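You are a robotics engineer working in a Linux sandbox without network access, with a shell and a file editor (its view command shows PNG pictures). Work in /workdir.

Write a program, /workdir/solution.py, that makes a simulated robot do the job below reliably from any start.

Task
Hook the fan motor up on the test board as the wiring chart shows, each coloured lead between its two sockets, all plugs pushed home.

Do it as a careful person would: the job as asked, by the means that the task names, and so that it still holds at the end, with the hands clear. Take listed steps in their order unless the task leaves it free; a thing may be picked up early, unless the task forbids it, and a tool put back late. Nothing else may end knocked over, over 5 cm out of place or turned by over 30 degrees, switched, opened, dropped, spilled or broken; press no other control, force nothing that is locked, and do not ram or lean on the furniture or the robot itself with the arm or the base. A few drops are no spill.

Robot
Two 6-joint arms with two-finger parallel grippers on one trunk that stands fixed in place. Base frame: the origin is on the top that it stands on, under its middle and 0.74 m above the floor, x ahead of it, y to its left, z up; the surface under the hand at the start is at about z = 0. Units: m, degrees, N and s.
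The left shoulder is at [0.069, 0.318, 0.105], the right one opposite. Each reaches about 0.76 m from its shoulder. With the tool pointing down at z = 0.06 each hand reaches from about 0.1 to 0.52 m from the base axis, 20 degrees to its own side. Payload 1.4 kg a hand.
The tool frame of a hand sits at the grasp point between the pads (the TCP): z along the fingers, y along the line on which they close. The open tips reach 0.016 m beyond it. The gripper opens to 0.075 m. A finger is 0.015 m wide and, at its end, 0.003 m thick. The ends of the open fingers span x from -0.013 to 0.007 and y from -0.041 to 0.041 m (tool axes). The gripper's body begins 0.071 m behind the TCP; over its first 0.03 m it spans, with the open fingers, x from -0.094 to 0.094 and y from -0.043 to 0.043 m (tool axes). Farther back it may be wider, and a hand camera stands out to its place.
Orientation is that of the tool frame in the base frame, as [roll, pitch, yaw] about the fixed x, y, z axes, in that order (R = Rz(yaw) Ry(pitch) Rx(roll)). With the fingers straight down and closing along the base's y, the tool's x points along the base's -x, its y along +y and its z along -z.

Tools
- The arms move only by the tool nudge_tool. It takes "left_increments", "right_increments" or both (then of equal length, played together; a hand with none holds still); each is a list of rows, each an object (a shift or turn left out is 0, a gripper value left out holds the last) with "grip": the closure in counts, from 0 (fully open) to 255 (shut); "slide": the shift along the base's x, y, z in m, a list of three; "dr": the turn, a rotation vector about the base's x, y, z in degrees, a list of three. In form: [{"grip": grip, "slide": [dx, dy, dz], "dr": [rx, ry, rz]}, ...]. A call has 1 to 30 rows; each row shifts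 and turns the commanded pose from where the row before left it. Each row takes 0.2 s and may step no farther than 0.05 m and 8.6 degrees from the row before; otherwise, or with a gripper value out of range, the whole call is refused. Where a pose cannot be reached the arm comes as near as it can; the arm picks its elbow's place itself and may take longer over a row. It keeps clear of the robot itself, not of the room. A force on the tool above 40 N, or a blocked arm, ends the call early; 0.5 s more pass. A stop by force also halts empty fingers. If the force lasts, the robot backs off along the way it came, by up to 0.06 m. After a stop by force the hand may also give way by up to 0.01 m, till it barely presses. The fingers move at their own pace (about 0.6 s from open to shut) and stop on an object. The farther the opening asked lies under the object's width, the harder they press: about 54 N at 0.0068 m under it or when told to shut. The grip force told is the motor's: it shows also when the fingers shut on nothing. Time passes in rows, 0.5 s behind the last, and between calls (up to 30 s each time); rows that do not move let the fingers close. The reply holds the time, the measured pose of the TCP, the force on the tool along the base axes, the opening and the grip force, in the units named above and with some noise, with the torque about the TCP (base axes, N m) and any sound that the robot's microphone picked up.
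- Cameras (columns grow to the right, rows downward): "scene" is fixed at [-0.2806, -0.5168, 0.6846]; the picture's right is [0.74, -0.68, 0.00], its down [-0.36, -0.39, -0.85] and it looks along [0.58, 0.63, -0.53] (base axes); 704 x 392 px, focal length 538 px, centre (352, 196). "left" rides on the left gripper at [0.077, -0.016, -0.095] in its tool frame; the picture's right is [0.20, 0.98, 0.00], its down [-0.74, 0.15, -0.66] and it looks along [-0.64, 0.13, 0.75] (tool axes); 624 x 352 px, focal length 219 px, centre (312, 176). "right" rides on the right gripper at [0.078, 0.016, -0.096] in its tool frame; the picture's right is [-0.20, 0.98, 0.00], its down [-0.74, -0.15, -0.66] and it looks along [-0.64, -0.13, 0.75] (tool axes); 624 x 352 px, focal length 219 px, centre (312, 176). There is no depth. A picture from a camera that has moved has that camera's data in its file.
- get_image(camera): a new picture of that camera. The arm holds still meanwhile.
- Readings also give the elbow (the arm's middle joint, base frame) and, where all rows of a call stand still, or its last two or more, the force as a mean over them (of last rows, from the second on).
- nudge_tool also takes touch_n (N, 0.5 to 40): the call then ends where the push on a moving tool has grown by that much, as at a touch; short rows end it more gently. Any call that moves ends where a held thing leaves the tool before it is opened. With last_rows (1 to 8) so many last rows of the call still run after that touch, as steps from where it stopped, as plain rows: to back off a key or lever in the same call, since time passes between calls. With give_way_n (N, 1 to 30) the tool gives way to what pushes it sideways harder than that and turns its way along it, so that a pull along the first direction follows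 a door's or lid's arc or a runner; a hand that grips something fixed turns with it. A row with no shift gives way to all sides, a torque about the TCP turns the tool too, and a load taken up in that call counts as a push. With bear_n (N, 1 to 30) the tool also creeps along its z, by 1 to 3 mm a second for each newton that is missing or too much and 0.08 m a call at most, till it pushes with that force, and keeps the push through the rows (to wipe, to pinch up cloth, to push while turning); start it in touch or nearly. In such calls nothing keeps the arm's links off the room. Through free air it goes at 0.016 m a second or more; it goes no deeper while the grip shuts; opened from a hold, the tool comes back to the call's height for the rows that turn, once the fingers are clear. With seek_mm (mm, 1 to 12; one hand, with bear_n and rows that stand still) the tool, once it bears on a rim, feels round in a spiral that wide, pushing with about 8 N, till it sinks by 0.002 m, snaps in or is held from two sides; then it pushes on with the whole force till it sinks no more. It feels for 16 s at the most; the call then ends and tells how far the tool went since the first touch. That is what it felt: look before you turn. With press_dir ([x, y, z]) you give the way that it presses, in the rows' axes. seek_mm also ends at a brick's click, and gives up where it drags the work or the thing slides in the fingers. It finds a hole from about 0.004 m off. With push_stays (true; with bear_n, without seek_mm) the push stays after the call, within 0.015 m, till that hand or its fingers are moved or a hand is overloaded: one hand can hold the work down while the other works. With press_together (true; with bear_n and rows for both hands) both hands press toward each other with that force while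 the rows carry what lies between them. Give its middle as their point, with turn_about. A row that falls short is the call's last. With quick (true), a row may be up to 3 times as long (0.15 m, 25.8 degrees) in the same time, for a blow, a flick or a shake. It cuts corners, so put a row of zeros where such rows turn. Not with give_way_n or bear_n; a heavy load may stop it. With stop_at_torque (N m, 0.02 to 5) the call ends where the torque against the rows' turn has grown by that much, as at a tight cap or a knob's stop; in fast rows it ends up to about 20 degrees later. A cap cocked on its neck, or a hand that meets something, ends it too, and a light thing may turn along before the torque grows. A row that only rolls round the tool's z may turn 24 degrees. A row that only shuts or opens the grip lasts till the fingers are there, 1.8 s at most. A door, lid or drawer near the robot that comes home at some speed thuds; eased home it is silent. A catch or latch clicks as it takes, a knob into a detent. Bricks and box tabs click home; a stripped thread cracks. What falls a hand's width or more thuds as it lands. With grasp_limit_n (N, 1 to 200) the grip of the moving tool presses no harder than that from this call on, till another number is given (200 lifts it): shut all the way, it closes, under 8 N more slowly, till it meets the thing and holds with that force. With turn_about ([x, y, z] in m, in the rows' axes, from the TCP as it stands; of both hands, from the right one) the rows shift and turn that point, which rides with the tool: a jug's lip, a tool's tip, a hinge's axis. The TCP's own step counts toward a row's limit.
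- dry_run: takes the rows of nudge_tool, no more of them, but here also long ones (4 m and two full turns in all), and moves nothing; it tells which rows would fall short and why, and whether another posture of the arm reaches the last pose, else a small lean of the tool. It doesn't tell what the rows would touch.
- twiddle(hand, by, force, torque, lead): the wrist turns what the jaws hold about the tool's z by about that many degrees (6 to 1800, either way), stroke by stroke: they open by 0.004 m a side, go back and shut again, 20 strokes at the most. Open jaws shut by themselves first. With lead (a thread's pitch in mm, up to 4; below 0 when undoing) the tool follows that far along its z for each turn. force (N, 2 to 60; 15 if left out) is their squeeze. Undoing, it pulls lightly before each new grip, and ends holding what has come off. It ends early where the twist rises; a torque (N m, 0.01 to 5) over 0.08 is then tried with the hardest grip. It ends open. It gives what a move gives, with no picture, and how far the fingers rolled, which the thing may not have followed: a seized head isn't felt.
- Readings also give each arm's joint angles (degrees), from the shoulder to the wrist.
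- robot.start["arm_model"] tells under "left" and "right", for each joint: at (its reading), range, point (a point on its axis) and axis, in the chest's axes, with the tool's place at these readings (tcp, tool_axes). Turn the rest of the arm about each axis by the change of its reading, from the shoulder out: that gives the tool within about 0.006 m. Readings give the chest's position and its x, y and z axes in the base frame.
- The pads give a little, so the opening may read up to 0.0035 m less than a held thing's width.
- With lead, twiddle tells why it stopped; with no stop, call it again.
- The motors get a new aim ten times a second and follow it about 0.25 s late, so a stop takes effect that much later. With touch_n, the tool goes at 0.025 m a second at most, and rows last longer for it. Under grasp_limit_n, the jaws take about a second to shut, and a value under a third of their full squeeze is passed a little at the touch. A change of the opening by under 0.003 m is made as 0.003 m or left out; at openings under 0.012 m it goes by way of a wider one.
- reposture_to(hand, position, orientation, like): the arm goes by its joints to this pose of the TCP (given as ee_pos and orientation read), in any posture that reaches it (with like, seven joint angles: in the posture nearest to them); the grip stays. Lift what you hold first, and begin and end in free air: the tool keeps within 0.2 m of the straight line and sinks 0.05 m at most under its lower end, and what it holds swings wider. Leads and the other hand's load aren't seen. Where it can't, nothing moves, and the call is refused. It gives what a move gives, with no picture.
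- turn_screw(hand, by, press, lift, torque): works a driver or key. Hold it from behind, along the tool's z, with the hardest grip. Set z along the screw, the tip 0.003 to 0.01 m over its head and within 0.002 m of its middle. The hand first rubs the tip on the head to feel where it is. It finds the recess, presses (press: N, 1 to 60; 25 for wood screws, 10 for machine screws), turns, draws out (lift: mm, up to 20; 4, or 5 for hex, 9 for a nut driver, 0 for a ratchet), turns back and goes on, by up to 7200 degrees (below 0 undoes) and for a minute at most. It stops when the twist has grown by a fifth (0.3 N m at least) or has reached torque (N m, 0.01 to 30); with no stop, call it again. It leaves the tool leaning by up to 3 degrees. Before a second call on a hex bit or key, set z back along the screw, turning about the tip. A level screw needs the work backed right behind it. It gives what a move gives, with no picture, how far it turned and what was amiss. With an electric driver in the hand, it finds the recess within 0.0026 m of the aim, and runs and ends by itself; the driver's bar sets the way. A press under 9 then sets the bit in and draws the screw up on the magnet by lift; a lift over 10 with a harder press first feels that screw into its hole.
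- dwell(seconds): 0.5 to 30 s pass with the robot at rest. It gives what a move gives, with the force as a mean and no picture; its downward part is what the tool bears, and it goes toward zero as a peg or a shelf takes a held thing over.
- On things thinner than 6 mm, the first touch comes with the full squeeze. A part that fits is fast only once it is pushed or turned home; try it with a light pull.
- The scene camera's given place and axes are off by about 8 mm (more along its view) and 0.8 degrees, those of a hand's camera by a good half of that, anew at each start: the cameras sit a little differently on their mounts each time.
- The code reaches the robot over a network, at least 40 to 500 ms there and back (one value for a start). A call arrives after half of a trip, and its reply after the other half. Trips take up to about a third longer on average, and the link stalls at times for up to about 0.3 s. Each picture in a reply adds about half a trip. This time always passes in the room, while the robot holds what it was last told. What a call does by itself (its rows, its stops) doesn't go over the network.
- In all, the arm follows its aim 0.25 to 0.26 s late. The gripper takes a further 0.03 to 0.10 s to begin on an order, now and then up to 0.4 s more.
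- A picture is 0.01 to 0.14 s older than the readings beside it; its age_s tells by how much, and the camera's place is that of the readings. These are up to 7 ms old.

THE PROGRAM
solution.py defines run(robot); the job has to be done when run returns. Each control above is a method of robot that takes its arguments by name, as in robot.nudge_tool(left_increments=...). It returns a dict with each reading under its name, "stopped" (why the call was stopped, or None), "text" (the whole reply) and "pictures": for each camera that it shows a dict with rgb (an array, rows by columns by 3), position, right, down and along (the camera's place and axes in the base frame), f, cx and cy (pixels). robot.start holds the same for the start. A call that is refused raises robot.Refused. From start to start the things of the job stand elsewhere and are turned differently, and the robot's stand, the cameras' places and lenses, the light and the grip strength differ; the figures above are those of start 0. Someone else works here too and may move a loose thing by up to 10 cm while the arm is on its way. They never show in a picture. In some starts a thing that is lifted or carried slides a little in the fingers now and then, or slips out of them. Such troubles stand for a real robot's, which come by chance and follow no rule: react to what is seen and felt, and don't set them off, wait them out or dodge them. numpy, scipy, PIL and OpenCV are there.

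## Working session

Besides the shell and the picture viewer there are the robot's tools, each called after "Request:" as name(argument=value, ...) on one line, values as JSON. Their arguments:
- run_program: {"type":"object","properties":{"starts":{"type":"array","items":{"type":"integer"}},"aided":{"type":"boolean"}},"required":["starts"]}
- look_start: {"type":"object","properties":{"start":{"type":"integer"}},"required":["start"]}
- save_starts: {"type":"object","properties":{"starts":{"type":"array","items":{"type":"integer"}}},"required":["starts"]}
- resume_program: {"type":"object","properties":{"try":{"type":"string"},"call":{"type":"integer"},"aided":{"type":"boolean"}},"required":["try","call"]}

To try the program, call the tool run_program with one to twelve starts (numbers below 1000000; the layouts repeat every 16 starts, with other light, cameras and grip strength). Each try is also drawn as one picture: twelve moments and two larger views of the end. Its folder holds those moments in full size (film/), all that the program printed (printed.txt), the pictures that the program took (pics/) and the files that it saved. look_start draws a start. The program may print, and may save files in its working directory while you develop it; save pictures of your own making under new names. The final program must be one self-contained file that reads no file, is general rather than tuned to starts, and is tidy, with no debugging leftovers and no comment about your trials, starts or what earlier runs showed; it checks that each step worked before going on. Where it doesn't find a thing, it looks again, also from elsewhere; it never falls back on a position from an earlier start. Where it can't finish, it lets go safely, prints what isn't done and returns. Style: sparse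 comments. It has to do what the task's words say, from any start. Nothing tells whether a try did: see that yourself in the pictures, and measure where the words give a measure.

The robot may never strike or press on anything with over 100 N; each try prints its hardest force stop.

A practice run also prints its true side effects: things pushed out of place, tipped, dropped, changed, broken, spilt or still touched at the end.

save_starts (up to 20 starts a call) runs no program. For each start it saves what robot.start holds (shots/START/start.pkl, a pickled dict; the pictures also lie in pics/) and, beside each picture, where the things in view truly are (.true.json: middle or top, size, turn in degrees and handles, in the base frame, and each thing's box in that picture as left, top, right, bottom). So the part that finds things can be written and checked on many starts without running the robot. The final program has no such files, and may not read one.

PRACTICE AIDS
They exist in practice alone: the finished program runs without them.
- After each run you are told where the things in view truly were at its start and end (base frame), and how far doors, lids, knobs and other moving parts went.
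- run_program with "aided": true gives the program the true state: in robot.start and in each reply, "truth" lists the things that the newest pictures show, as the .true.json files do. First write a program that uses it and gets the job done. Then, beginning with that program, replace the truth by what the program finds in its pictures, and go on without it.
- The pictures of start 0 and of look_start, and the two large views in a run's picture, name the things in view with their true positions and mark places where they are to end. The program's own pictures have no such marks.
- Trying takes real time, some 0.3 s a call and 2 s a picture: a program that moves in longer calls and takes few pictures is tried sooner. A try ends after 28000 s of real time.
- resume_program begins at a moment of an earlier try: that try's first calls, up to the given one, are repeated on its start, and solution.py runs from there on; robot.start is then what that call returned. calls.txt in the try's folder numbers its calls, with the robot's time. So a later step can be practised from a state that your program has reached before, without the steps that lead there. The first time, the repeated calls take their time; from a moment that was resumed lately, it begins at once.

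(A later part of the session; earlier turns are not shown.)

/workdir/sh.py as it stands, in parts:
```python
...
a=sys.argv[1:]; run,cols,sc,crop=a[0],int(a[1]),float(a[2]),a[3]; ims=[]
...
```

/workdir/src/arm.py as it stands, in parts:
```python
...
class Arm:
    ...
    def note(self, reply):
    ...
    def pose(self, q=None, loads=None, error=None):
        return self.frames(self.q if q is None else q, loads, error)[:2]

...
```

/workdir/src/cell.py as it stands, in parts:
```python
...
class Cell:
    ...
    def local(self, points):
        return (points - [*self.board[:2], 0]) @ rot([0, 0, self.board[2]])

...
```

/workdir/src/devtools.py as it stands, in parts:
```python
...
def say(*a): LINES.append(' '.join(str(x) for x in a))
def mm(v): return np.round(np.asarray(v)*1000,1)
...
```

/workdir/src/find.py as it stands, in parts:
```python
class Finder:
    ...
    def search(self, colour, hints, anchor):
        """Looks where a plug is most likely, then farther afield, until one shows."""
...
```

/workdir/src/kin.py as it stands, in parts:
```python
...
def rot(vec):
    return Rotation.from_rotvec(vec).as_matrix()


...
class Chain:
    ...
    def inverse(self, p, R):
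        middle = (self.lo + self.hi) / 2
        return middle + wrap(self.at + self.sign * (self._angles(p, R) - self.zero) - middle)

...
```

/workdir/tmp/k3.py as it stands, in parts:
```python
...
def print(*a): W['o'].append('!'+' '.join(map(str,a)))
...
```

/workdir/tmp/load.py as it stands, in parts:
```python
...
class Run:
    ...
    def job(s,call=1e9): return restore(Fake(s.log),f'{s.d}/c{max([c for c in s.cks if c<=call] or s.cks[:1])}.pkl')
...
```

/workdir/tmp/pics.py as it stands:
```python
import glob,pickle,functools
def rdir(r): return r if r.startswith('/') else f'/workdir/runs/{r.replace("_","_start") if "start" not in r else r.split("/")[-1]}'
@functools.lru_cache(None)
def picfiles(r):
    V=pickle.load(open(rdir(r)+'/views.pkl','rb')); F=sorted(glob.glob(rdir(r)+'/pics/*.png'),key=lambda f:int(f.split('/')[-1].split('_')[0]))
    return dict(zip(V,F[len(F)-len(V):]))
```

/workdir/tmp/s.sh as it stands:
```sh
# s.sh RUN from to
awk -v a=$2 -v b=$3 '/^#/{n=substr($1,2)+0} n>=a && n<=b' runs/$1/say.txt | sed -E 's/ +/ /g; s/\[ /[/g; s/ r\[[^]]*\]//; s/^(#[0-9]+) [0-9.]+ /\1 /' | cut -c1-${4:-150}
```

```bash
cd /workdir; sh tmp/s.sh 034_start209 743 750 170; echo; sh tmp/s.sh 034_start209 1083 1096 170; echo; sh tmp/s.sh 034_start211 1081 1088 170; cat tmp/n1.py
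```

```text
#743 l withdraw/park/travel n38 p[-185 454 413] e[3.5 -1.9 -0.2] F[-0.4 -2.3 -3.6] op 0.075 ['stops so far: 2, the hardest at 42 N']
===== TAKE RUN
 FACE -82 outlet 1 mate at -154
#745 l grasp/straddle/travel n32 p[120 -39 119] e[3.4 1.2 -0.2] F[5.7 -2.7 2.7] op 0.026 ['stops so far: 2, the hardest at 42 N']
#746 look l grasp/straddle/sight
#747 l grasp/straddle n7 p[120 -54 77] e[2.5 1.7 5.6] F[2. -0.5 4.5] op 0.026 ['stops so far: 2, the hardest at 42 N']
#748 l grasp/shut/persist n0 p[119 -53 75] e[1.9 1.9 4.2] F[-1.9 1.5 2.5] op 0.0 ['stops so far: 2, the hardest at 42 N']
#749 l grasp/shut n0 p[119 -53 74] e[1.7 2. 2.8] F[0.3 1.1 2.4] op 0.026 ['stops so far: 2, the hardest at 42 N']
SETBACK grasp the fingers did not shut on a plug
PRINT the fingers did not shut on a plug
===== black ['RUN'] cpu 116

#1083 r withdraw/park/travel n15 p[87 -522 374] e[-0.3 0.1 -2.5] F[1.4 3.8 4.6] op 0.075 ['stops so far: 2, the hardest at 42 N']
===== TAKE B
 FACE -45 outlet 1 mate at 26
#1085 l grasp/straddle/travel n39 p[-11 -140 120] e[1.2 0.6 0.9] F[4. -4.7 3.5] op 0.0254 ['stops so far: 2, the hardest at 42 N']
#1086 look l grasp/straddle/sight
#1087 l grasp/straddle n7 p[-5 -151 73] e[-0.2 0.6 1.5] F[-0.4 0.6 2.7] op 0.0254 ['stops so far: 2, the hardest at 42 N']
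#1088 l grasp/shut/persist n0 p[-4 -150 72] e[0.7 1.4 0.9] F[0.1 -0.4 1.3] op 0.0 ['stops so far: 2, the hardest at 42 N']
#1089 l grasp/shut n0 p[-4 -150 72] e[0.6 1.4 0.6] F[-0.4 0.8 1.4] op 0.026 ['stops so far: 2, the hardest at 42 N']
SETBACK grasp the fingers did not shut on a plug
PRINT the fingers did not shut on a plug
===== TAKE AUX
 FACE -98 outlet 1 mate at -167
#1090 l grasp/straddle/travel n4 p[-2 -152 174] e[3. -0.1 3.6] F[-3.9 3.4 -4.5] op 0.026 ['stops so far: 2, the hardest at 42 N']
#1091 l grasp/straddle/travel n12 p[119 -78 117] e[-1.6 -0.2 -2.3] F[7.9 -3.9 3. ] op 0.026 ['stops so far: 2, the hardest at 42 N']
#1092 look l grasp/straddle/sight
#1093 l grasp/straddle n7 p[120 -84 83] e[0.5 5.5 11.5] F[1.1 2. 6.2] op 0.026 ['stops so far: 2, the hardest at 42 N']
#1094 l grasp/shut/persist n0 p[119 -79 81] e[-0. 10.5 10.1] F[0.8 2.1 8.5] op 0.0042 ['stops so far: 2, the hardest at 42 N']
#1095 l grasp/shut n0 p[121 -84 78] e[1.2 6.2 6.6] F[1.2 0.4 3.4] op 0.026 ['stops so far: 2, the hardest at 42 N']
SETBACK grasp the fingers did not shut on a plug
PRINT the fingers did not shut on a plug
===== purple ['B', 'AUX'] cpu 157
#1096 l fetch/search/travel n4 p[121 -86 173] e[1.2 4.2 2.6] F[-6.2 3.5 -4.7] op 0.026 ['stops so far: 2, the hardest at 42 N']

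#1081 l withdraw/park/travel n13 p[21 472 398] e[-3. -2.4 -3.7] F[0.4 -2.8 -2. ] op 0.0746 
===== TAKE 1
 FACE 68 outlet 1 mate at 13
#1083 r grasp/straddle/travel n32 p[-7 -2 115] e[-0.8 -1.5 -4.2] F[3.8 2.5 3. ] op 0.0259 
#1084 look r grasp/straddle/sight
#1085 r grasp/straddle n7 p[-2 13 72] e[-0.5 -0.5 0.9] F[0.5 -1.8 1.8] op 0.0259 
#1086 r grasp/shut/persist n0 p[-9 14 71] e[-6.8 1. 0.3] F[-1.4 0.6 2.7] op 0.0 
#1087 r grasp/shut n0 p[-7 15 71] e[-4.7 1.2 -0.4] F[0.5 -0.2 1.9] op 0.0259 
SETBACK grasp the fingers did not shut on a plug
PRINT the fingers did not shut on a plug
===== white ['1'] cpu 174
#1088 r fetch/search/travel n4 p[-3 15 170] e[-1.2 1.6 -0.1] F[-4.7 -1.4 -4.3] op 0.0259 
# n1.py RUN socket calls... : crops round a socket, enlarged
import sys; exec(open('/workdir/tmp/load.py').read())
r=Run(sys.argv[1]); name=sys.argv[2]; cell=r.job().cell; P=cell.socket(name); ims=[]
ks=[int(k) for k in sys.argv[3:] if '-' not in k]
for a in sys.argv[3:]:
    if '-' in a:
        a,b=map(int,a.split('-')); ks+=[k for k in r.V if a<=k<=b and r.view(k).shows(P,15) and norm(r.V[k]['position']-P)<.27]
N=int(os.environ.get('N',12)); Wd=float(os.environ.get('W',.06))
if len(ks)>N: ks=[ks[int(i)] for i in np.linspace(0,len(ks)-1,N)]
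for k in ks:
    v=r.view(k); d=unit(P+.01*UP-v.position); x=unit(np.cross(d,UP)); y=np.cross(d,x)
    g=P+.01*UP+np.linspace(-Wd,Wd,330)[None,:,None]*x+np.linspace(-Wd,Wd,330)[:,None,None]*y
    im=v.sample(v.rgb,g); im=(255*(im/255)**.7).astype(np.uint8).copy()
    cv2.putText(im,'%d az%.0f'%(k,np.degrees(bearing(d))),(4,14),0,.5,(0,255,0),1); ims.append(im)
save('/workdir/tmp/a.png',grid(ims,4))
```

```bash
cd /workdir; export OMP_NUM_THREADS=1; N=12 W=.07 python3 tmp/n1.py 034_209 RUN 681-760
```

```text
(no output)
```

View /workdir/tmp/a.png

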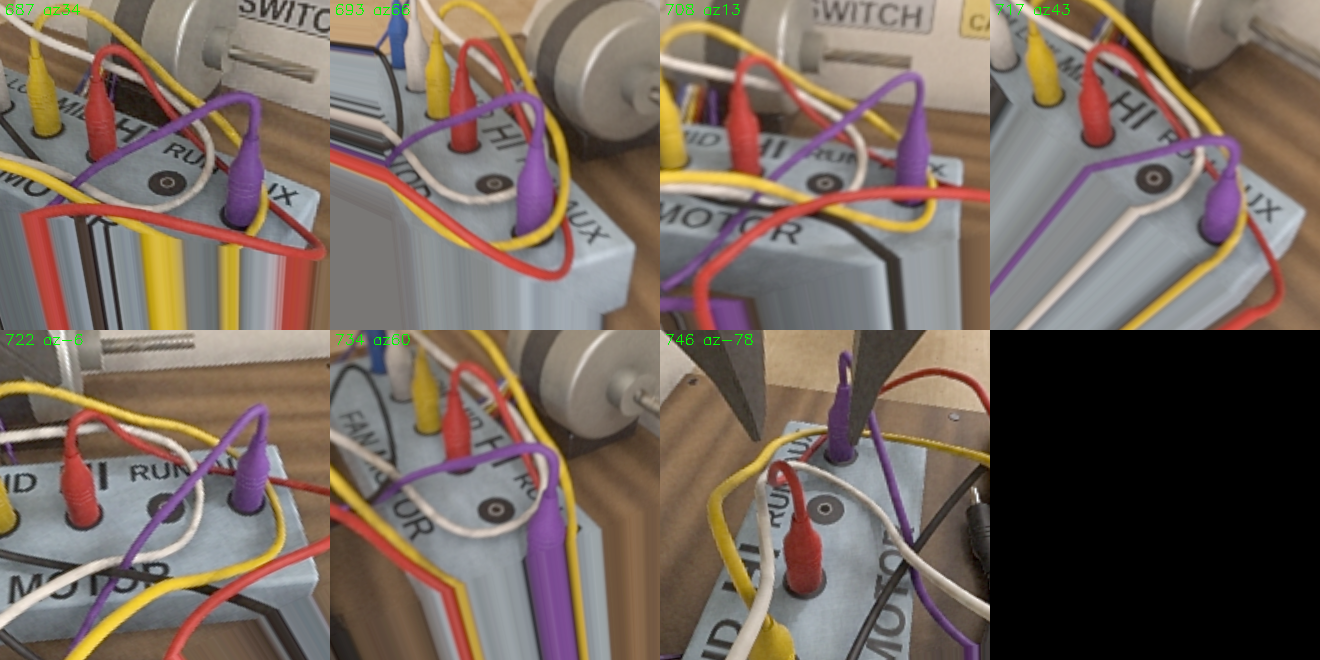

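```bash
cd /workdir; export OMP_NUM_THREADS=1; python3 tmp/ev.py 034_start209 all | cut -c1-200 | head -9; sh tmp/s.sh 034_start209 222 256 190; cat sh.py | head -20
```

```text
## 034_start209
35 pur [48 -321 7] y106 p1 s0.79 r57>B g23 lay[  75 -350]-100 h-15/-69 L1 OK [-0.2/0.7]
84 pur [83 -366 7] y-99 p-0 s0.93 r57>AUX g27 h120/-154 L1 OK [0.0/0.8]
115 bla [111 257 7] y-102 p-1 s0.90 l63>A g17 lay[-100 -300]-160 h-60/-119 L1 OK [1.0/1.0]
143 bla [-102 -285 7] y-150 p1 s0.87 l63>RUN g23 h-82/-154 L1 OK [0.2/0.9]
175 red [-30 256 7] y-63 p1 s0.83 l57>3 g11 NOLAY h30/102 L1 OK [0.8/1.0]
201 red !204 no way to take red plug
204 regrip 3 home h38/97 FREE pull lay[  50 -275]-120 h-75/-77 L1 OK [1.0/0.9]
229 red [71 -255 7] y-112 p-0 s0.95 l69>HI !243 left arm stopped: stopped in row 27 (left hand): force on to put !246 left arm stopped: stopped in row 13 (left hand): force on to UNTANGLE
#222 l enter/land n7 p[-1 -48 83] e[2.1 -1.2 2. ] F[0.3 -0.2 3.5] op 0.0118 tip[0.4 1.2 -5.2] 
#223 l seat/shove n2 p[-1 -47 76] e[7.6 -7.8 9.9] F[2.4 -2.3 8.2] op 0.0118 tip[0.4 0.4 -12.6] 
#224 l seat/shove n2 p[-1 -47 70] e[13.2 -14.7 18.4] F[1.1 -2.3 16.9] op 0.0118 tip[0. 0.9 -17.9] ['heard: snap']
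#225 l seat/shove n11 p[-1 -47 70] e[13.3 -15.5 18.4] F[1.3 -1.7 14.8] op 0.0118 tip[0.2 0.5 -17.9] 
 SEATED T [4.4 -1.1 42.3] phi 14.9 side 0.5
#226 l leave/release n1 p[-1 -49 71] e[-0.5 -1.5 0.7] F[2.3 -1.8 4.2] op 0.0118 tip[-0.3 -1.3 -17.2] 
#227 l leave/release n0 p[-1 -48 71] e[0. -1.1 0.8] F[0.3 0.9 0.7] op 0.0256 tip[0.2 -0.8 -17.1] 
#228 look l insert/leave
 LIFT 3 1.0 w0.91
#229 l leave/let_go n3 p[-3 -36 120] e[1.6 0. 0.2] F[-2.4 0. -3.7] op 0.0256 
===== red ['HI'] cpu 37
#232 l travel/park/travel n35 p[-189 454 414] e[-0.8 -1.8 0.7] F[-1. -2.3 -6.9] op 0.0256 
#233 r fetch/search/travel n16 p[38 -265 101] e[1.6 -1. -1.6] F[-0.1 -1.4 2.3] op 0.075 
#234 look r search/look
 known red ['[70 -257 6] yaw -113 pitch -0 s0.93']
 plan [70 -257 6] yaw -113 pitch -0 s0.93 -> left cost 2.40 phi 69 open 0.035 to HI
#235 r travel/park/travel n15 p[87 -522 377] e[-0.3 -0.3 0.3] F[0.7 3.3 -4.6] op 0.075 
#237 l fetch/travel n39 p[70 -252 68] e[-2.1 1.7 0.9] F[2. -0.2 2.3] op 0.075 
#238 look l fetch/look
 known red ['[71 -255 7] yaw -112 pitch -0 s0.95']
 plan [71 -255 7] yaw -112 pitch -0 s0.95 -> left cost 2.42 phi 69 open 0.035 to HI
#239 l fetch/take n6 p[73 -254 36] e[1.3 -0.2 2.3] F[-2.7 2.2 2. ] op 0.0351 
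#240 l fetch/take n4 p[71 -252 15] e[1.4 -2.7 6. ] F[-0.9 2.2 5.5] op 0.0351 
#241 l take/shut/persist n0 p[72 -252 15] e[1.9 -2.7 6.1] F[-1.1 0.9 4.2] op 0.0122 
 wall [0.032 0.156 0. ]
#243 l pivot/carry/travel n35 p[-41 9 170] e[0. 0. 0.] F[-0.6 -3.8 -5.9] op 0.012 ['stops so far: 1, the hardest at 42 N', 'stopped in row 27 (left hand): the force on the tool passed its li
SETBACK pivot the left arm stopped: stopped in row 27 (left hand): the force on the tool passed its limit at 42 N (the readings are from after the stop); the commanded pose is now the measur
PRINT the left arm stopped: stopped in row 27 (left hand): the force on the tool passed its limit at 42 N (the readings are from after the stop); the commanded pose is now the measured one
#246 l put_down/carry/travel n23 p[-79 -56 242] e[0. 0. 0.] F[1. -1.6 -4.9] op 0.012 ['stops so far: 2, the hardest at 42 N', 'stopped in row 13 (left hand): the force on the tool passed its
SETBACK put_down the left arm stopped: stopped in row 13 (left hand): the force on the tool passed its limit at 40 N (the readings are from after the stop); the commanded pose is now the mea
PRINT the left arm stopped: stopped in row 13 (left hand): the force on the tool passed its limit at 40 N (the readings are from after the stop); the commanded pose is now the measured one
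#248 l recover/untangle n15 p[-39 -120 177] e[8.6 0.5 2.6] F[0.5 0.1 2.6] op 0.0748 ['stops so far: 2, the hardest at 42 N']
#249 l recover/untangle n17 p[-6 -36 187] e[11. -0.8 3. ] F[1.4 1. 1.3] op 0.0748 ['stops so far: 2, the hardest at 42 N']
#250 l recover/untangle n14 p[-45 -94 172] e[7. 0.7 0.4] F[-0.5 -0.7 1. ] op 0.0748 ['stops so far: 2, the hardest at 42 N']
#252 l recover/untangle n14 p[-38 -62 212] e[8.7 -0.6 1.8] F[1.5 0.5 2.6] op 0.0748 ['stops so far: 2, the hardest at 42 N']
===== red ['HI'] cpu 44
#256 l fetch/search/travel n19 p[13 256 82] e[-1.2 -1. -3. ] F[0.1 1.1 1.5] op 0.0748 ['stops so far: 2, the hardest at 42 N']
# usage: sh.py run cols scale [crop x0,y0,x1,y1|-] calls... (run/call allowed) -> tmp/a.png
import sys, glob, cv2, numpy as np
exec(open('/workdir/tmp/pics.py').read())
a=sys.argv[1:]; run,cols,sc,crop=a[0],int(a[1]),float(a[2]),a[3]; ims=[]
for k in a[4:]:
    r,k=k.split('/') if '/' in k else (run,k)
    f=picfiles(r)[int(k)]; im=cv2.resize(cv2.imread(f),(624,352))
    if crop!='-':
        x0,y0,x1,y1=map(int,crop.split(','))
        if 'right' in f: x0,x1=624-x1,624-x0
        im=im[y0:y1,x0:x1]
    im=(255*(im/255)**0.8).astype(np.uint8)
    im=cv2.resize(im,None,fx=sc,fy=sc,interpolation=cv2.INTER_CUBIC if sc>1 else cv2.INTER_AREA).copy()
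    cv2.putText(im,f'{r}/{k}',(4,14),0,0.45,(0,255,0),1); ims.append(im)
while len(ims)%cols: ims.append(ims[0]*0)
cv2.imwrite('/workdir/tmp/a.png',np.vstack([np.hstack(ims[i:i+cols]) for i in range(0,len(ims),cols)]))
```

```bash
cd /workdir; export OMP_NUM_THREADS=1; grep -E "^#[0-9]+ look" runs/034_start209/say.txt | awk '{print $1}' | tr -d '#' | awk '$1>195 && $1<300' | tr '\n' ' '; python3 sh.py 034_209 2 1.2 - 217 228 234 238 257 260 2>&1 | tail -1
```

```text
200 204 207 220 228 234 238 257 262 265 268 272 284 KeyError: 217
```

```bash
cd /workdir; export OMP_NUM_THREADS=1; python3 sh.py 034_209 2 1.25 - 220 228 234 238 265 272 2>&1 | tail -1
```

```text
(no output)
```

View /workdir/tmp/a.png

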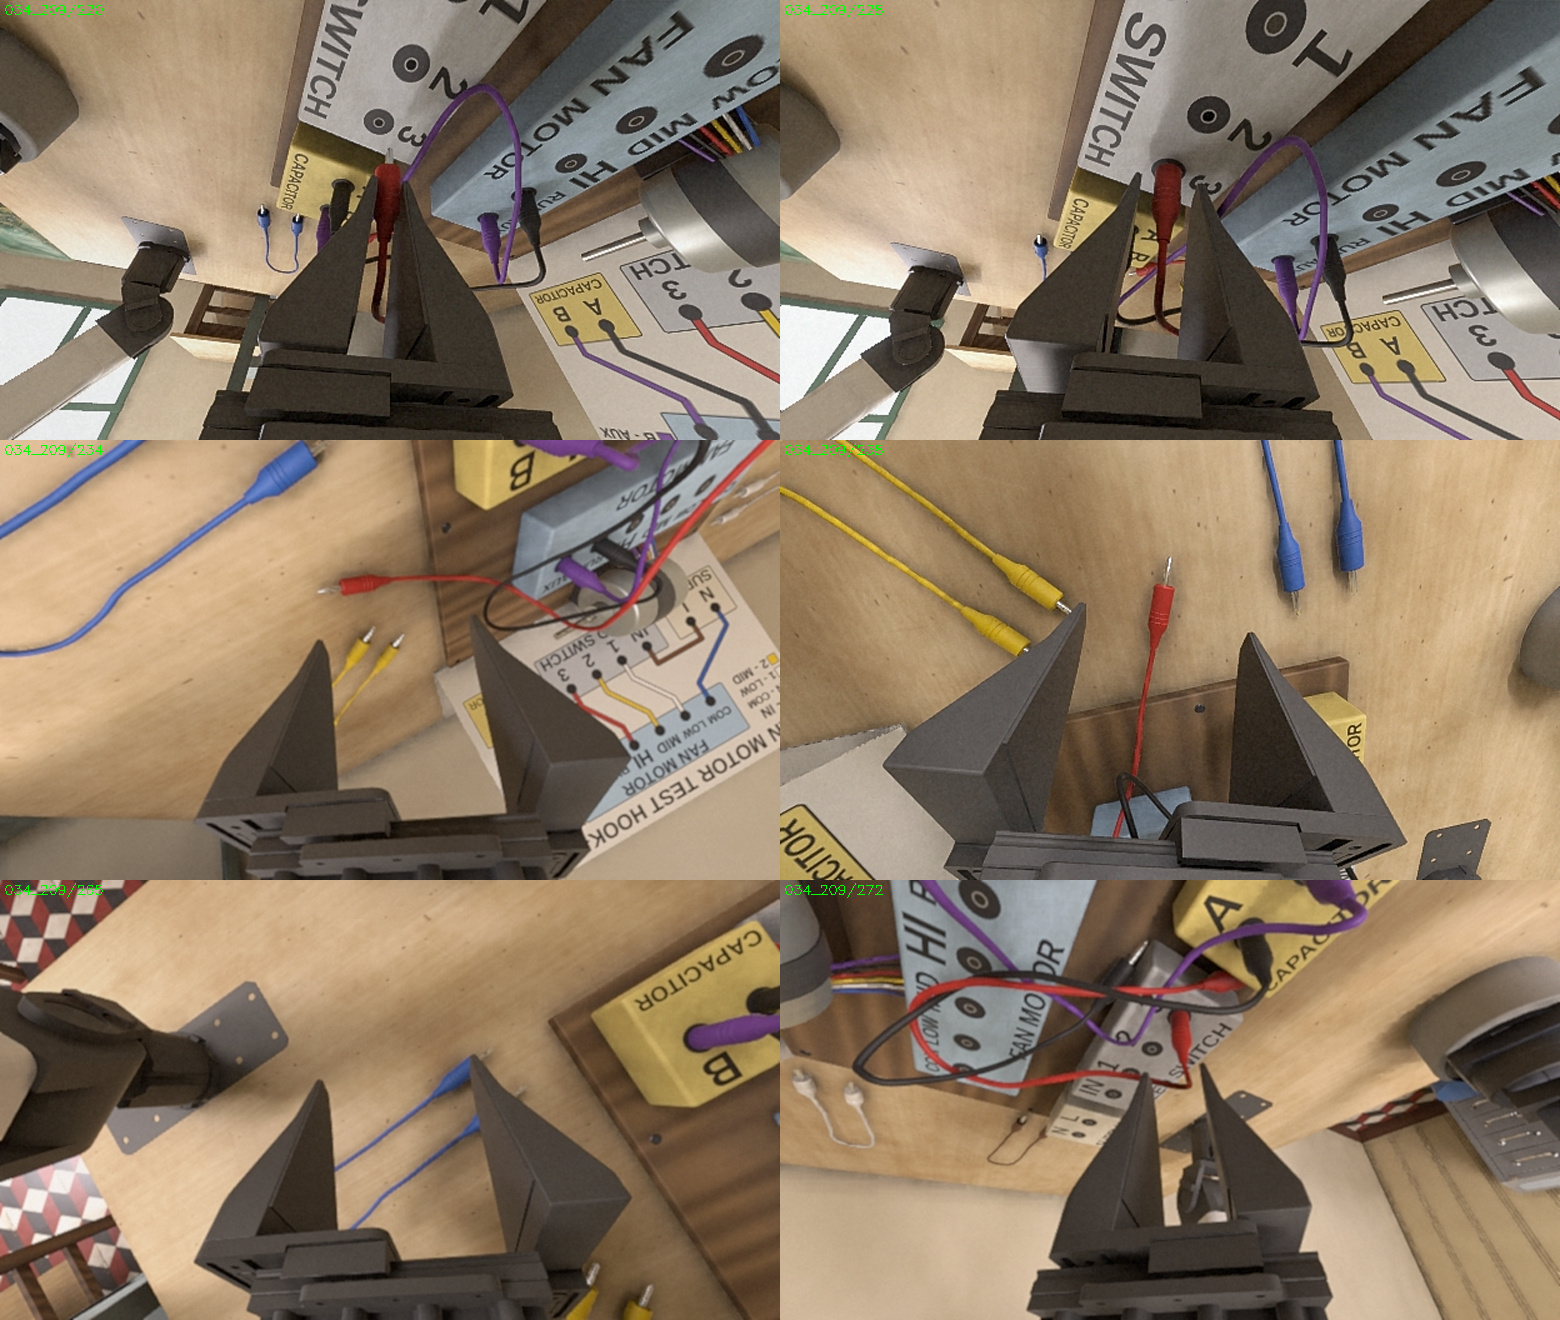

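```bash
cd /workdir; export OMP_NUM_THREADS=1; python3 tmp/ev.py 034_start211 all | cut -c1-170 | head -10; sh tmp/s.sh 034_start211 162 182 130 | grep -v -E "known|PRINT"; grep -E "^#[0-9]+ look" runs/034_start211/say.txt | awk '{print $1}' | tr -d '#' | awk '$1>130 && $1<260' | tr '\n' ' '
```

```text
## 034_start211
36 blu [-78 -281 7] y83 p1 s0.91 r57>N g13 lay[-150  300]140 h68/135 L1 OK [-0.2/1.0]
82 blu [-108 266 7] y171 p-1 s0.80 r57>COM g29 h82/149 L1 OK [0.2/1.0]
114 whi [233 280 7] y-83 p0 s0.79 l-63>None put
126 whi [-125 50 7] y-115 p-1 s0.96 r75>1 g17 lay[-150   75]140 h90/158 L1 OK [-0.2/1.0]
162 whi [-183 78 7] y179 p-1 s0.76 r57>LOW !175 something holds right hand back put
182 whi [-89 -42 6] y160 p-0 s0.57 r-87>None put
203 whi [-88 -221 7] y-68 p0 s0.71 r-99>None put !216 something holds right hand back put
222 whi [-110 -207 8] y97 p2 s0.74 r57>LOW g30 h98/-167 L2 OK [0.0/1.0]
256 yel [135 -296 8] y82 p0 s0.75 r69>2 g16 lay[ 100 -275]-80 h-60/-70 L1 OK [0.8/0.9]
#162 r leave/let_go n3 p[3 -7 118] e[2.8 1.8 -0.7] F[0.1 0.5 -3.2] op 0.0254 
===== white ['LOW'] cpu 37
#163 r fetch/search/travel n2 p[1 -9 171] e[0.8 -0.6 0.7] F[-4.8 -1.2 -3.9] op 0.0254 
#164 r fetch/search/travel n14 p[-154 4 161] e[-3.3 -1.6 0.7] F[1.1 1.1 3.1] op 0.075 
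#165 look r search/look
 plan [-181 80 7] yaw -176 pitch -1 s0.86 -> right cost 1.51 phi 63 open 0.035 to LOW
#166 r fetch/travel n1 p[-151 7 169] e[-0.7 1.4 -1.4] F[-0.5 -2.9 -6.1] op 0.075 
#168 r fetch/travel n18 p[-176 78 69] e[1.3 -2.1 2.3] F[-0.1 -0.6 1.4] op 0.075 
#169 look r fetch/look
 plan [-183 78 7] yaw 179 pitch -1 s0.76 -> right cost 0.95 phi 57 open 0.035 to LOW
#170 r fetch/take n7 p[-178 77 32] e[0.3 -1.2 -1.6] F[0.1 -1.5 2.8] op 0.035 
#171 r fetch/take n4 p[-178 78 16] e[-1.6 -0.3 4.5] F[1.5 -3.7 6.9] op 0.035 
#172 r take/shut/persist n0 p[-178 77 17] e[-1.6 -0.7 4.6] F[-0.6 0.1 4.2] op 0.012 
 wall [0.032 -0.156 0. ]
#175 r travel/arm_run n2 p[31 -126 75] e[-5. 4.6 2.5] F[-0.2 1.8 -1.4] op 0.0118 
#175 r pivot/carry/travel n25 p[31 -126 75] e[-5. 4.6 2.5] F[-0.2 1.8 -1.4] op 0.0118 
SETBACK pivot something holds the right hand back
#179 r put_down/carry/travel n29 p[-99 -18 22] e[2.4 2.3 2. ] F[0.3 0.7 3.9] op 0.0118 
#180 r put_down/let_go/release n1 p[-99 -19 21] e[0. -0.4 -0.5] F[-1.3 0.2 1.4] op 0.0118 
#181 r put_down/let_go/release n0 p[-99 -19 21] e[-0.5 -0.5 -1. ] F[-2. -2.4 0.8] op 0.0222 
#182 r put_down/let_go n3 p[-102 7 63] e[1.6 0.5 -1.3] F[2.1 -0.8 -3.6] op 0.0222 
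===== white ['LOW'] cpu 45
133 136 151 161 165 169 186 189 192 206 209 225 229 243 255 
```

```bash
cd /workdir; export OMP_NUM_THREADS=1; python3 sh.py 034_211 2 1.1 - 169 186 192 209 225 243 2>&1 | tail -1; sh tmp/s.sh 034_start211 210 222 130 | grep -v -E "known|PRINT"; python3 - <<'E'
exec(open('/workdir/tmp/load.py').read())
r=Run('034_211'); j=r.job(170); c=j.cell; a=c.arms[1]
for k in (173,174,214,215):
    o=r.log[k][2]; a.note(o); print(k,len(r.log[k][1]['right_increments']),mm(c.local(a.pose()[0])),o['right_ft_force'],np.round(a.pose()[1][:,0],2),np.round(a.pose()[1][:,2],2))
E
```

```text
#210 r fetch/take n6 p[-87 -221 34] e[0.6 -0.9 0. ] F[-0.8 -0.5 2.4] op 0.0346 
#211 r fetch/take n4 p[-88 -220 16] e[-0.5 1.7 1.1] F[-0.8 0.4 4.7] op 0.0346 
#212 r take/shut/persist n0 p[-89 -219 16] e[-0.9 1.8 1.1] F[-1. -0.1 3.2] op 0.0118 
#216 r travel/arm_run n2 p[-76 -217 21] e[4.5 6.4 2.1] F[-1. 1. -1.2] op 0.0118 
#216 r put_down/carry/travel n30 p[-76 -217 21] e[4.5 6.4 2.1] F[-1. 1. -1.2] op 0.0118 
SETBACK put_down something holds the right hand back
#219 r put_down/carry/travel n14 p[-101 -224 21] e[-1.3 0.5 0.7] F[-1. -0.6 2.8] op 0.0118 
#220 r put_down/let_go/release n1 p[-101 -225 21] e[-0.1 0. 0.1] F[-2. 0. 1.6] op 0.0118 
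#221 r put_down/let_go/release n0 p[-103 -224 20] e[-1.7 0.6 -1.3] F[-0.5 -0.9 -0.9] op 0.0259 
#222 r put_down/let_go n3 p[-98 -218 71] e[1.7 -1.5 0.8] F[3.8 0.6 -1.8] op 0.0259 
===== white ['LOW'] cpu 65
173 30 [-55.8  39.8 288.3] [1.5, 3.6, -6.5] [-0.95  0.32 -0.01] [ 0.23  0.66 -0.72]
174 27 [  35.9 -129.1   72.3] [0.7, 6.7, 13.6] [-0.99 -0.03 -0.16] [ 0.15  0.11 -0.98]
214 30 [ -55.6 -203.5  202.8] [2.4, 3.3, 1.7] [-0.23 -0.97 -0.03] [ 0.29 -0.04 -0.96]
215 22 [ -79.5 -222.8   18.7] [1.7, 8.8, 9.2] [-0.12 -0.99  0.01] [ 0.06 -0.02 -1.  ]
```

View /workdir/tmp/a.png

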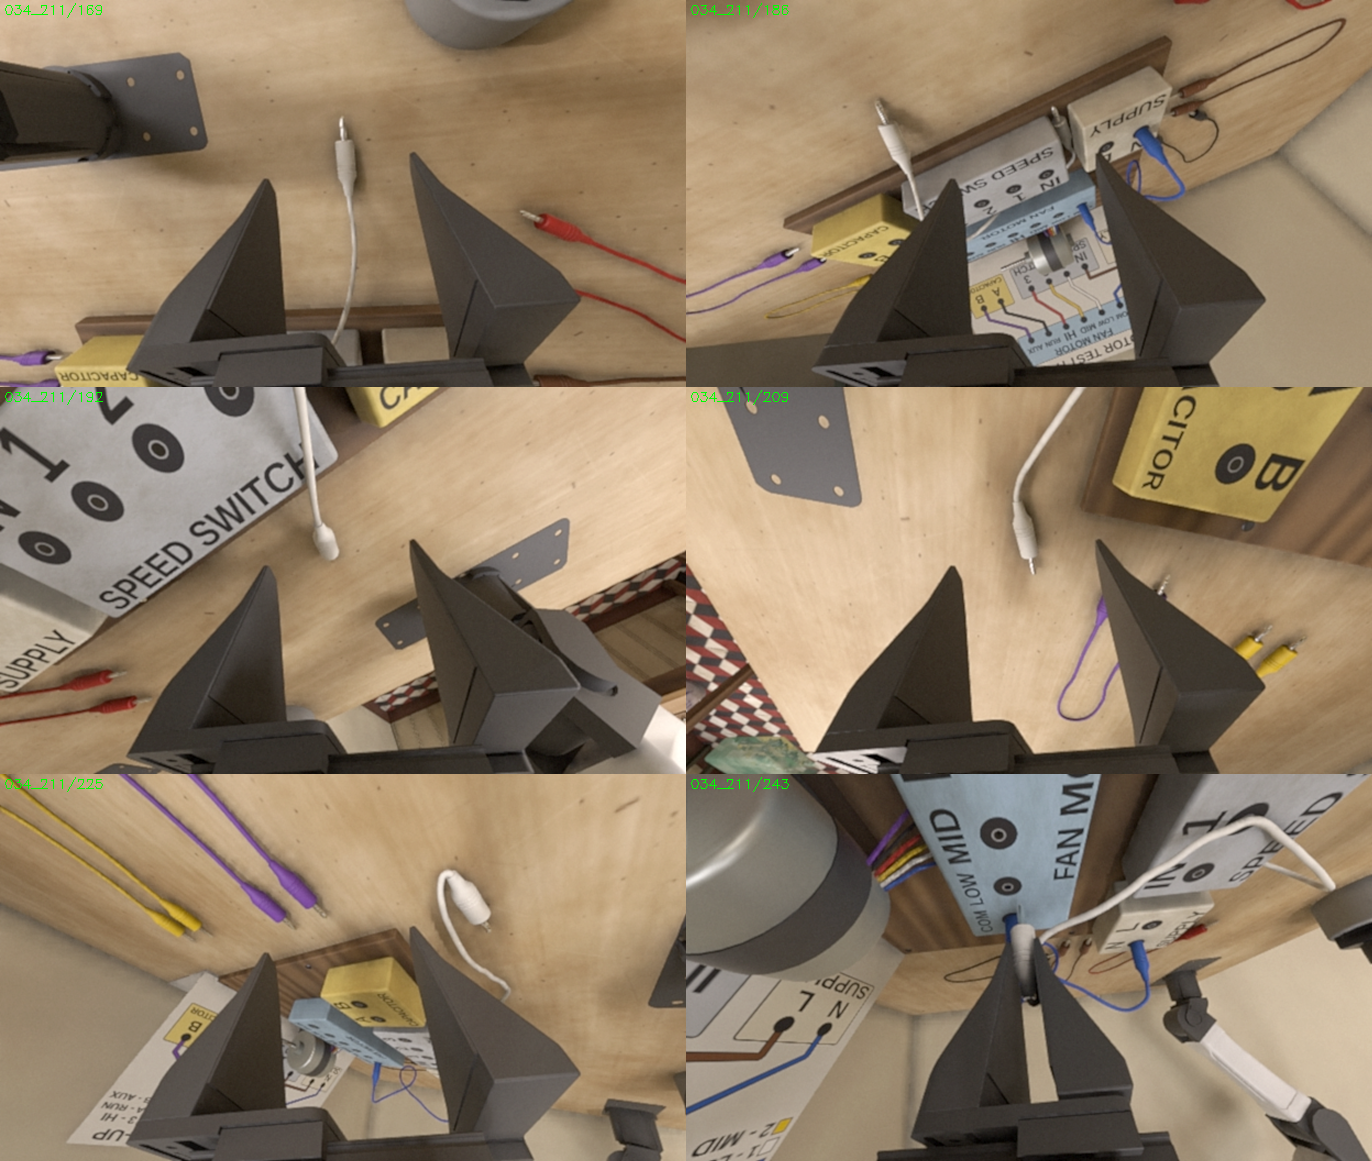

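```bash
cd /workdir; export OMP_NUM_THREADS=1; cat > tmp/q2.py <<'E'
import sys
exec(open('/workdir/tmp/load.py').read())
r=Run(sys.argv[1]); k0,k1=int(sys.argv[2]),int(sys.argv[3]); side=sys.argv[4]; show=[int(x) for x in sys.argv[5:]]
j=r.job(k0); c=j.cell; a=c.arms[side=='right']; aim=a.aim
for k in range(max(x for x in r.cks if x<=k0)+1,k1+1):
    n,kw,o=r.log[k]
    if n=='reposture_to' and kw['hand']==side: aim=a.read
    if n=='dwell': a.note(o)
    if n!='nudge_tool' or side+'_increments' not in kw: continue
    a.note(o)
    for i,row in enumerate(kw[side+'_increments']):
        aim=aim[0]+row['slide'],rot(np.radians(row['dr']))@aim[1]
        if k in show and i%3==2:
            q=a.chain.inverse(*aim); p,R=a.pose(q); print('   ',i,np.round(c.local(p)*1000).astype(int),np.round(np.degrees(q)).astype(int),'x',np.round(R[:,0],1),'z',np.round(R[:,2],1))
    if o['stopped']: aim=a.read
    extra=[l for l in o['text'].split('\n') if not any(l.startswith(k) for k in ('time_s','left_','right_','chest','left joints allow','right joints allow'))]
    print(k,o['time_s'],mm(c.local(a.pose()[0])),'read-aim',mm(a.read[0]-aim[0]),np.round(np.degrees(a.q-a.chain.inverse(*aim)),1),o[side+'_ft_force'],extra or '')
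E
python3 tmp/q2.py 034_211 162 179 right 173 174 | tail -28; python3 tmp/q2.py 034_211 203 216 right 214 215 | tail -21
```

```text
168 481.8 [-177.5   78.5   69.3] read-aim [-0.3 -1.6  5.1] [-0.5 -0.9 -0.1  0.8 -0.5 -0.9] [-0.1, -0.6, 1.4] 
170 485.1 [-179.5   77.3   31.7] read-aim [-0.4 -0.9  2.7] [-0.2 -0.9  0.3  0.1 -0.3 -0.5] [0.1, -1.5, 2.8] 
171 486.9 [-179.3   77.8   16.5] read-aim [-2.1 -0.7  7.9] [-0.2 -1.2 -0.1  1.5 -0.9 -0.5] [1.5, -3.7, 6.9] 
172 488.7 [-179.3   77.4   16.6] read-aim [-2.1 -1.1  8. ] [-0.3 -1.3 -0.   1.6 -0.8 -0.3] [-0.6, 0.1, 4.2] 
    2 [-174   82   55] [ 50  11 119  67  67  47] x [-0.9  0.   0.5] z [-0.5  0.  -0.9]
    5 [-174   81   95] [ 49   8 114  77  67  46] x [-0.9  0.   0.5] z [-0.5  0.  -0.9]
    8 [-175   80  135] [ 49   4 108  84  66  45] x [-0.9 -0.   0.5] z [-0.5  0.1 -0.9]
    11 [-174   81  166] [ 47  -3 107  85  62  42] x [-0.9 -0.1  0.4] z [-0.5  0.2 -0.9]
    14 [-156   84  187] [ 42  -7 105  83  60  41] x [-0.9 -0.1  0.4] z [-0.4  0.3 -0.9]
    17 [-130   83  207] [ 36 -10 102  81  58  41] x [-1.  -0.   0.3] z [-0.3  0.5 -0.9]
    20 [-105   78  229] [ 30 -13 100  79  57  41] x [-1.   0.1  0.2] z [-0.1  0.5 -0.8]
    23 [-82  69 253] [ 24 -16  97  77  56  41] x [-1.   0.1  0.1] z [ 0.   0.6 -0.8]
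    26 [-63  56 278] [ 19 -19  95  75  55  41] x [-1.   0.2 -0. ] z [ 0.2  0.7 -0.7]
    29 [-49  41 305] [ 13 -22  92  73  54  41] x [-0.9  0.3 -0.1] z [ 0.3  0.7 -0.7]
173 495.6 [-55.8  39.8 288.3] read-aim [ -6.8  -0.9 -18. ] [ 0.1  1.7  1.5  3.6 -0.2 -0.3] [1.5, 3.6, -6.5] 
    2 [-21  20 294] [  9 -19  91  72  57  36] x [-0.9  0.3 -0.2] z [ 0.4  0.6 -0.7]
    5 [  7  -7 267] [  6 -15  91  72  64  28] x [-0.9  0.3 -0.3] z [ 0.4  0.5 -0.8]
    8 [ 30 -38 242] [  3 -11  91  71  69  20] x [-0.9  0.3 -0.3] z [ 0.4  0.4 -0.8]
    11 [ 47 -71 219] [ 0 -7 91 70 75 13] x [-0.9  0.2 -0.3] z [ 0.4  0.3 -0.9]
    14 [  60 -108  198] [-3 -4 91 70 81  5] x [-0.9  0.1 -0.3] z [ 0.3  0.1 -0.9]
    17 [  67 -145  178] [-5  0 91 69 87 -2] x [-1.   0.  -0.3] z [ 0.3  0.  -1. ]
    20 [  65 -157  145] [-6  0 99 62 89 -5] x [-1.   0.  -0.3] z [ 0.3 -0.  -1. ]
    23 [  65 -156  102] [ -6   0 108  53  89  -4] x [-1.   0.  -0.3] z [ 0.3 -0.  -1. ]
    26 [  65 -156   59] [ -6   2 116  44  89  -4] x [-1.   0.  -0.3] z [ 0.3 -0.  -1. ]
174 501.8 [  35.9 -129.1   72.3] read-aim [-28.8  27.3  12.4] [ 1.5 -1.2 -1.9  9.8 -6.  -0.9] [0.7, 6.7, 13.6] 
175 503.0 [  30.8 -124.6   74.8] read-aim [-9.7  3.9 -4.5] [ 0.2  0.   1.   1.1 -0.8 -0. ] [-0.2, 1.8, -1.4] 
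178 517.3 [ -1.5 -37.2 292.5] read-aim [-3.6 -0.5 -3. ] [ 0.2  0.3 -0.2  1.3 -0.2  0.7] [1.2, -0.4, 2.1] ['heard: pop']
179 524.1 [-99.  -18.2  21.7] read-aim [2.7 1.5 4.7] [-0.1 -0.6 -0.7  0.8  0.6 -0.1] [0.3, 0.7, 3.9] 
213 630.5 [ -76.9 -195.4  228.8] read-aim [ 1.7  3.7 -2.7] [ 0.7  0.5  0.3  0.2 -0.2  1.8] [-1.0, 0.4, -3.6] 
    2 [ -83 -203  224] [-30 -27 100  84  84 -18] x [-0.9  0.2 -0.4] z [ 0.4 -0.1 -0.9]
    5 [ -84 -207  221] [-28 -27 101  83  85 -26] x [-0.9 -0.  -0.3] z [ 0.3 -0.1 -0.9]
    8 [ -85 -211  219] [-26 -28 102  83  87 -34] x [-0.9 -0.2 -0.3] z [ 0.3 -0.1 -0.9]
    11 [ -85 -214  217] [-24 -28 103  83  88 -42] x [-0.9 -0.3 -0.3] z [ 0.3 -0.1 -0.9]
    14 [ -83 -218  216] [-23 -29 104  82  89 -50] x [-0.8 -0.5 -0.2] z [ 0.3 -0.1 -0.9]
    17 [ -81 -221  215] [-21 -29 105  82  90 -57] x [-0.8 -0.6 -0.2] z [ 0.3 -0.1 -0.9]
    20 [ -77 -223  214] [-19 -30 106  82  92 -65] x [-0.7 -0.7 -0.1] z [ 0.3 -0.1 -0.9]
    23 [ -73 -225  213] [-17 -30 107  82  93 -73] x [-0.6 -0.8 -0. ] z [ 0.3 -0.1 -0.9]
    26 [ -68 -226  212] [-16 -31 108  81  94 -81] x [-0.4 -0.9  0. ] z [ 0.3 -0.2 -0.9]
    29 [ -63 -226  212] [-14 -31 110  81  96 -89] x [-0.3 -1.   0.1] z [ 0.3 -0.2 -0.9]
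214 637.4 [ -56.  -204.5  202.8] read-aim [ 7.4 21.5 -9.4] [ 1.   0.9  0.1  0.4 -6.7  1.1] [2.4, 3.3, 1.7] 
    2 [ -57 -224  211] [-12 -32 111  81  97 -97] x [-0.1 -1.   0.2] z [ 0.3 -0.2 -0.9]
    5 [ -59 -227  205] [ -12  -31  112   81   98 -102] x [-0.  -1.   0.2] z [ 0.2 -0.2 -1. ]
    8 [ -78 -240  186] [ -17  -29  114   83   99 -102] x [-0.1 -1.   0.2] z [ 0.1 -0.2 -1. ]
    11 [-103 -252  168] [ -22  -27  117   85  100 -102] x [-0.2 -1.   0.2] z [-0.  -0.2 -1. ]
    14 [-100 -251  124] [ -23  -28  127   76   99 -103] x [-0.2 -1.   0.2] z [-0.  -0.2 -1. ]
    17 [-101 -251   78] [ -23  -28  137   66   99 -102] x [-0.2 -1.   0.2] z [-0.  -0.2 -1. ]
    20 [-101 -250   33] [ -22  -25  147   55   99 -102] x [-0.2 -1.   0.2] z [-0.  -0.2 -1. ]
215 642.6 [ -80.1 -223.7   18.7] read-aim [21.9 26.9  1.1] [ 2.2 -1.3 -1.5  0.7 -9.3 -0.2] [1.7, 8.8, 9.2] 
216 643.8 [ -75.6 -217.2   20.8] read-aim [ 1.   8.1 -3. ] [ 1.3 -0.1  0.4 -0.1 -1.4  1.1] [-1.0, 1.0, -1.2] 
```

```bash
cd /workdir; for d in runs/02[5-9]_start* runs/03*_start*; do [ -f $d/say.txt ] && grep -H "heard.*pop" $d/say.txt | grep -v "pull/shove" | sed -e 's/runs\///; s/\/say.txt:/ /; s/ e\[.*F\[/ F[/' | cut -c1-150; done; echo; cat runs/03[34]*/say.txt | grep -o "heard: [a-z, ]*" | sort | uniq -c; echo;  for d in runs/03[0-4]_start*; do grep -H -E "SETBACK.*(holds|force)" $d/say.txt | sed -e 's/runs\///; s/\/say.txt:SETBACK//' | cut -c1-60; done
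```

```text
025_start102 #507 1199.1 r fetch/park n22 p[  74 -109  153] F[4.2 0.  4. ] op 0.0229 ['heard: pop', 'stops so far: 2, the hardest at 49 N', 'stopped i
029_start131 #340 956.3 r session/body/shove n11 p[130  47 103] F[7.6 1.5 3.1] op 0.0118 tip[10.6  5.5 12.6] ['heard: pop', 'stops so far: 1, the hard
030_start141 #848 1895.2 l session/body/shove n11 p[129 -58 105] F[ 3.1 -0.8  1.4] op 0.0118 tip[14.9 -5.2 11.2] ['heard: pop']
030_start147 #546 1315.6 r session/body/shove n11 p[126  86 108] F[-1.6 -2.6 -0.9] op 0.0118 tip[11.8  9.8 14.8] ['heard: pop']
030_start147 #557 1333.4 r session/body/shove n11 p[127  13 102] F[4.7 1.  2. ] op 0.0118 tip[ 8.6  7.  10.4] ['heard: pop']
030_start148 #589 1331.8 r session/body/shove n11 p[131 -25 107] F[4.2 0.9 1.6] op 0.0119 tip[11.5  8.7 15.9] ['heard: pop']
034_start209 #774 2030.7 l hoist/travel n8 p[ 30 -72 247] F[ 3.1 -4.3  5.6] op 0.0118 ['heard: pop', 'stops so far: 2, the hardest at 42 N']

     28 heard: pop
    366 heard: snap
      3 heard: thud

030_start140 take the left arm stopped: stopped in row 1 (le
030_start145 hoist something holds the left hand back
030_start145 put_down the left arm stopped: stopped in row 8
030_start145 put_down something holds the right hand back
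030_start145 put_down something holds the right hand back
030_start145 hoist something holds the left hand back
030_start145 put_down something holds the left hand back
030_start145 put_down something holds the left hand back
030_start145 put_down something holds the left hand back
031_start150 shove the right arm stopped: stopped in row 6 (
031_start161 take the right arm stopped: stopped in row 1 (r
031_start161 shove the left arm stopped: stopped in row 6 (l
031_start177 take the left arm stopped: stopped in row 2 (le
031_start177 fetch the left arm stopped: stopped in row 10 (
031_start177 untangle the left arm stopped: stopped in row 1
031_start177 fetch the left arm stopped: stopped in row 4 (l
033_start204 shove the right arm stopped: stopped in row 2 (
034_start209 pivot the left arm stopped: stopped in row 27 (
034_start209 put_down the left arm stopped: stopped in row 1
034_start209 hoist something holds the left hand back
034_start209 hoist something holds the left hand back
034_start209 hoist something holds the right hand back
034_start209 put_down something holds the left hand back
034_start209 put_down something holds the left hand back
034_start211 pivot something holds the right hand back
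034_start211 put_down something holds the right hand back
```

```bash
cd /workdir; cat > tmp/q3.py <<'E'
import glob,pickle,re,sys
for d in sorted(glob.glob('/workdir/runs/02[5-9]_start*')+glob.glob('/workdir/runs/03*_start*')):
    try: log=pickle.load(open(d+'/log.pkl','rb')); L=open(d+'/say.txt').read().split('\n')
    except: continue
    who={int(l.split()[0][1:]):l for l in L if l.startswith('#') and 'look' not in l}
    if min(who,default=0)>20: continue
    for k,(n,kw,o) in enumerate(log):
        m=re.search(r'heard: (.*)',o.get('text',''))
        if m:
            l=who[min([c for c in who if c>=k] or [max(who)])]; w=[x for x in l.split() if '/' in x][0]
            if 'shove' not in w and m[1]!='thud': print(d[-12:],k,m[1],w,l.split('p[')[-1][:14] if 0 else re.search(r' p(\[.*?\])',l)[1])
E
python3 tmp/q3.py
```

```text
025_start102 507 pop fetch/park [  74 -109  153]
027_start115 714 pop pivot/carry/travel [  22 -124   69]
034_start209 242 pop pivot/carry/travel [-41   9 170]
034_start209 774 pop hoist/travel [ 30 -72 247]
034_start211 178 pop put_down/carry/travel [-99 -18  22]
```

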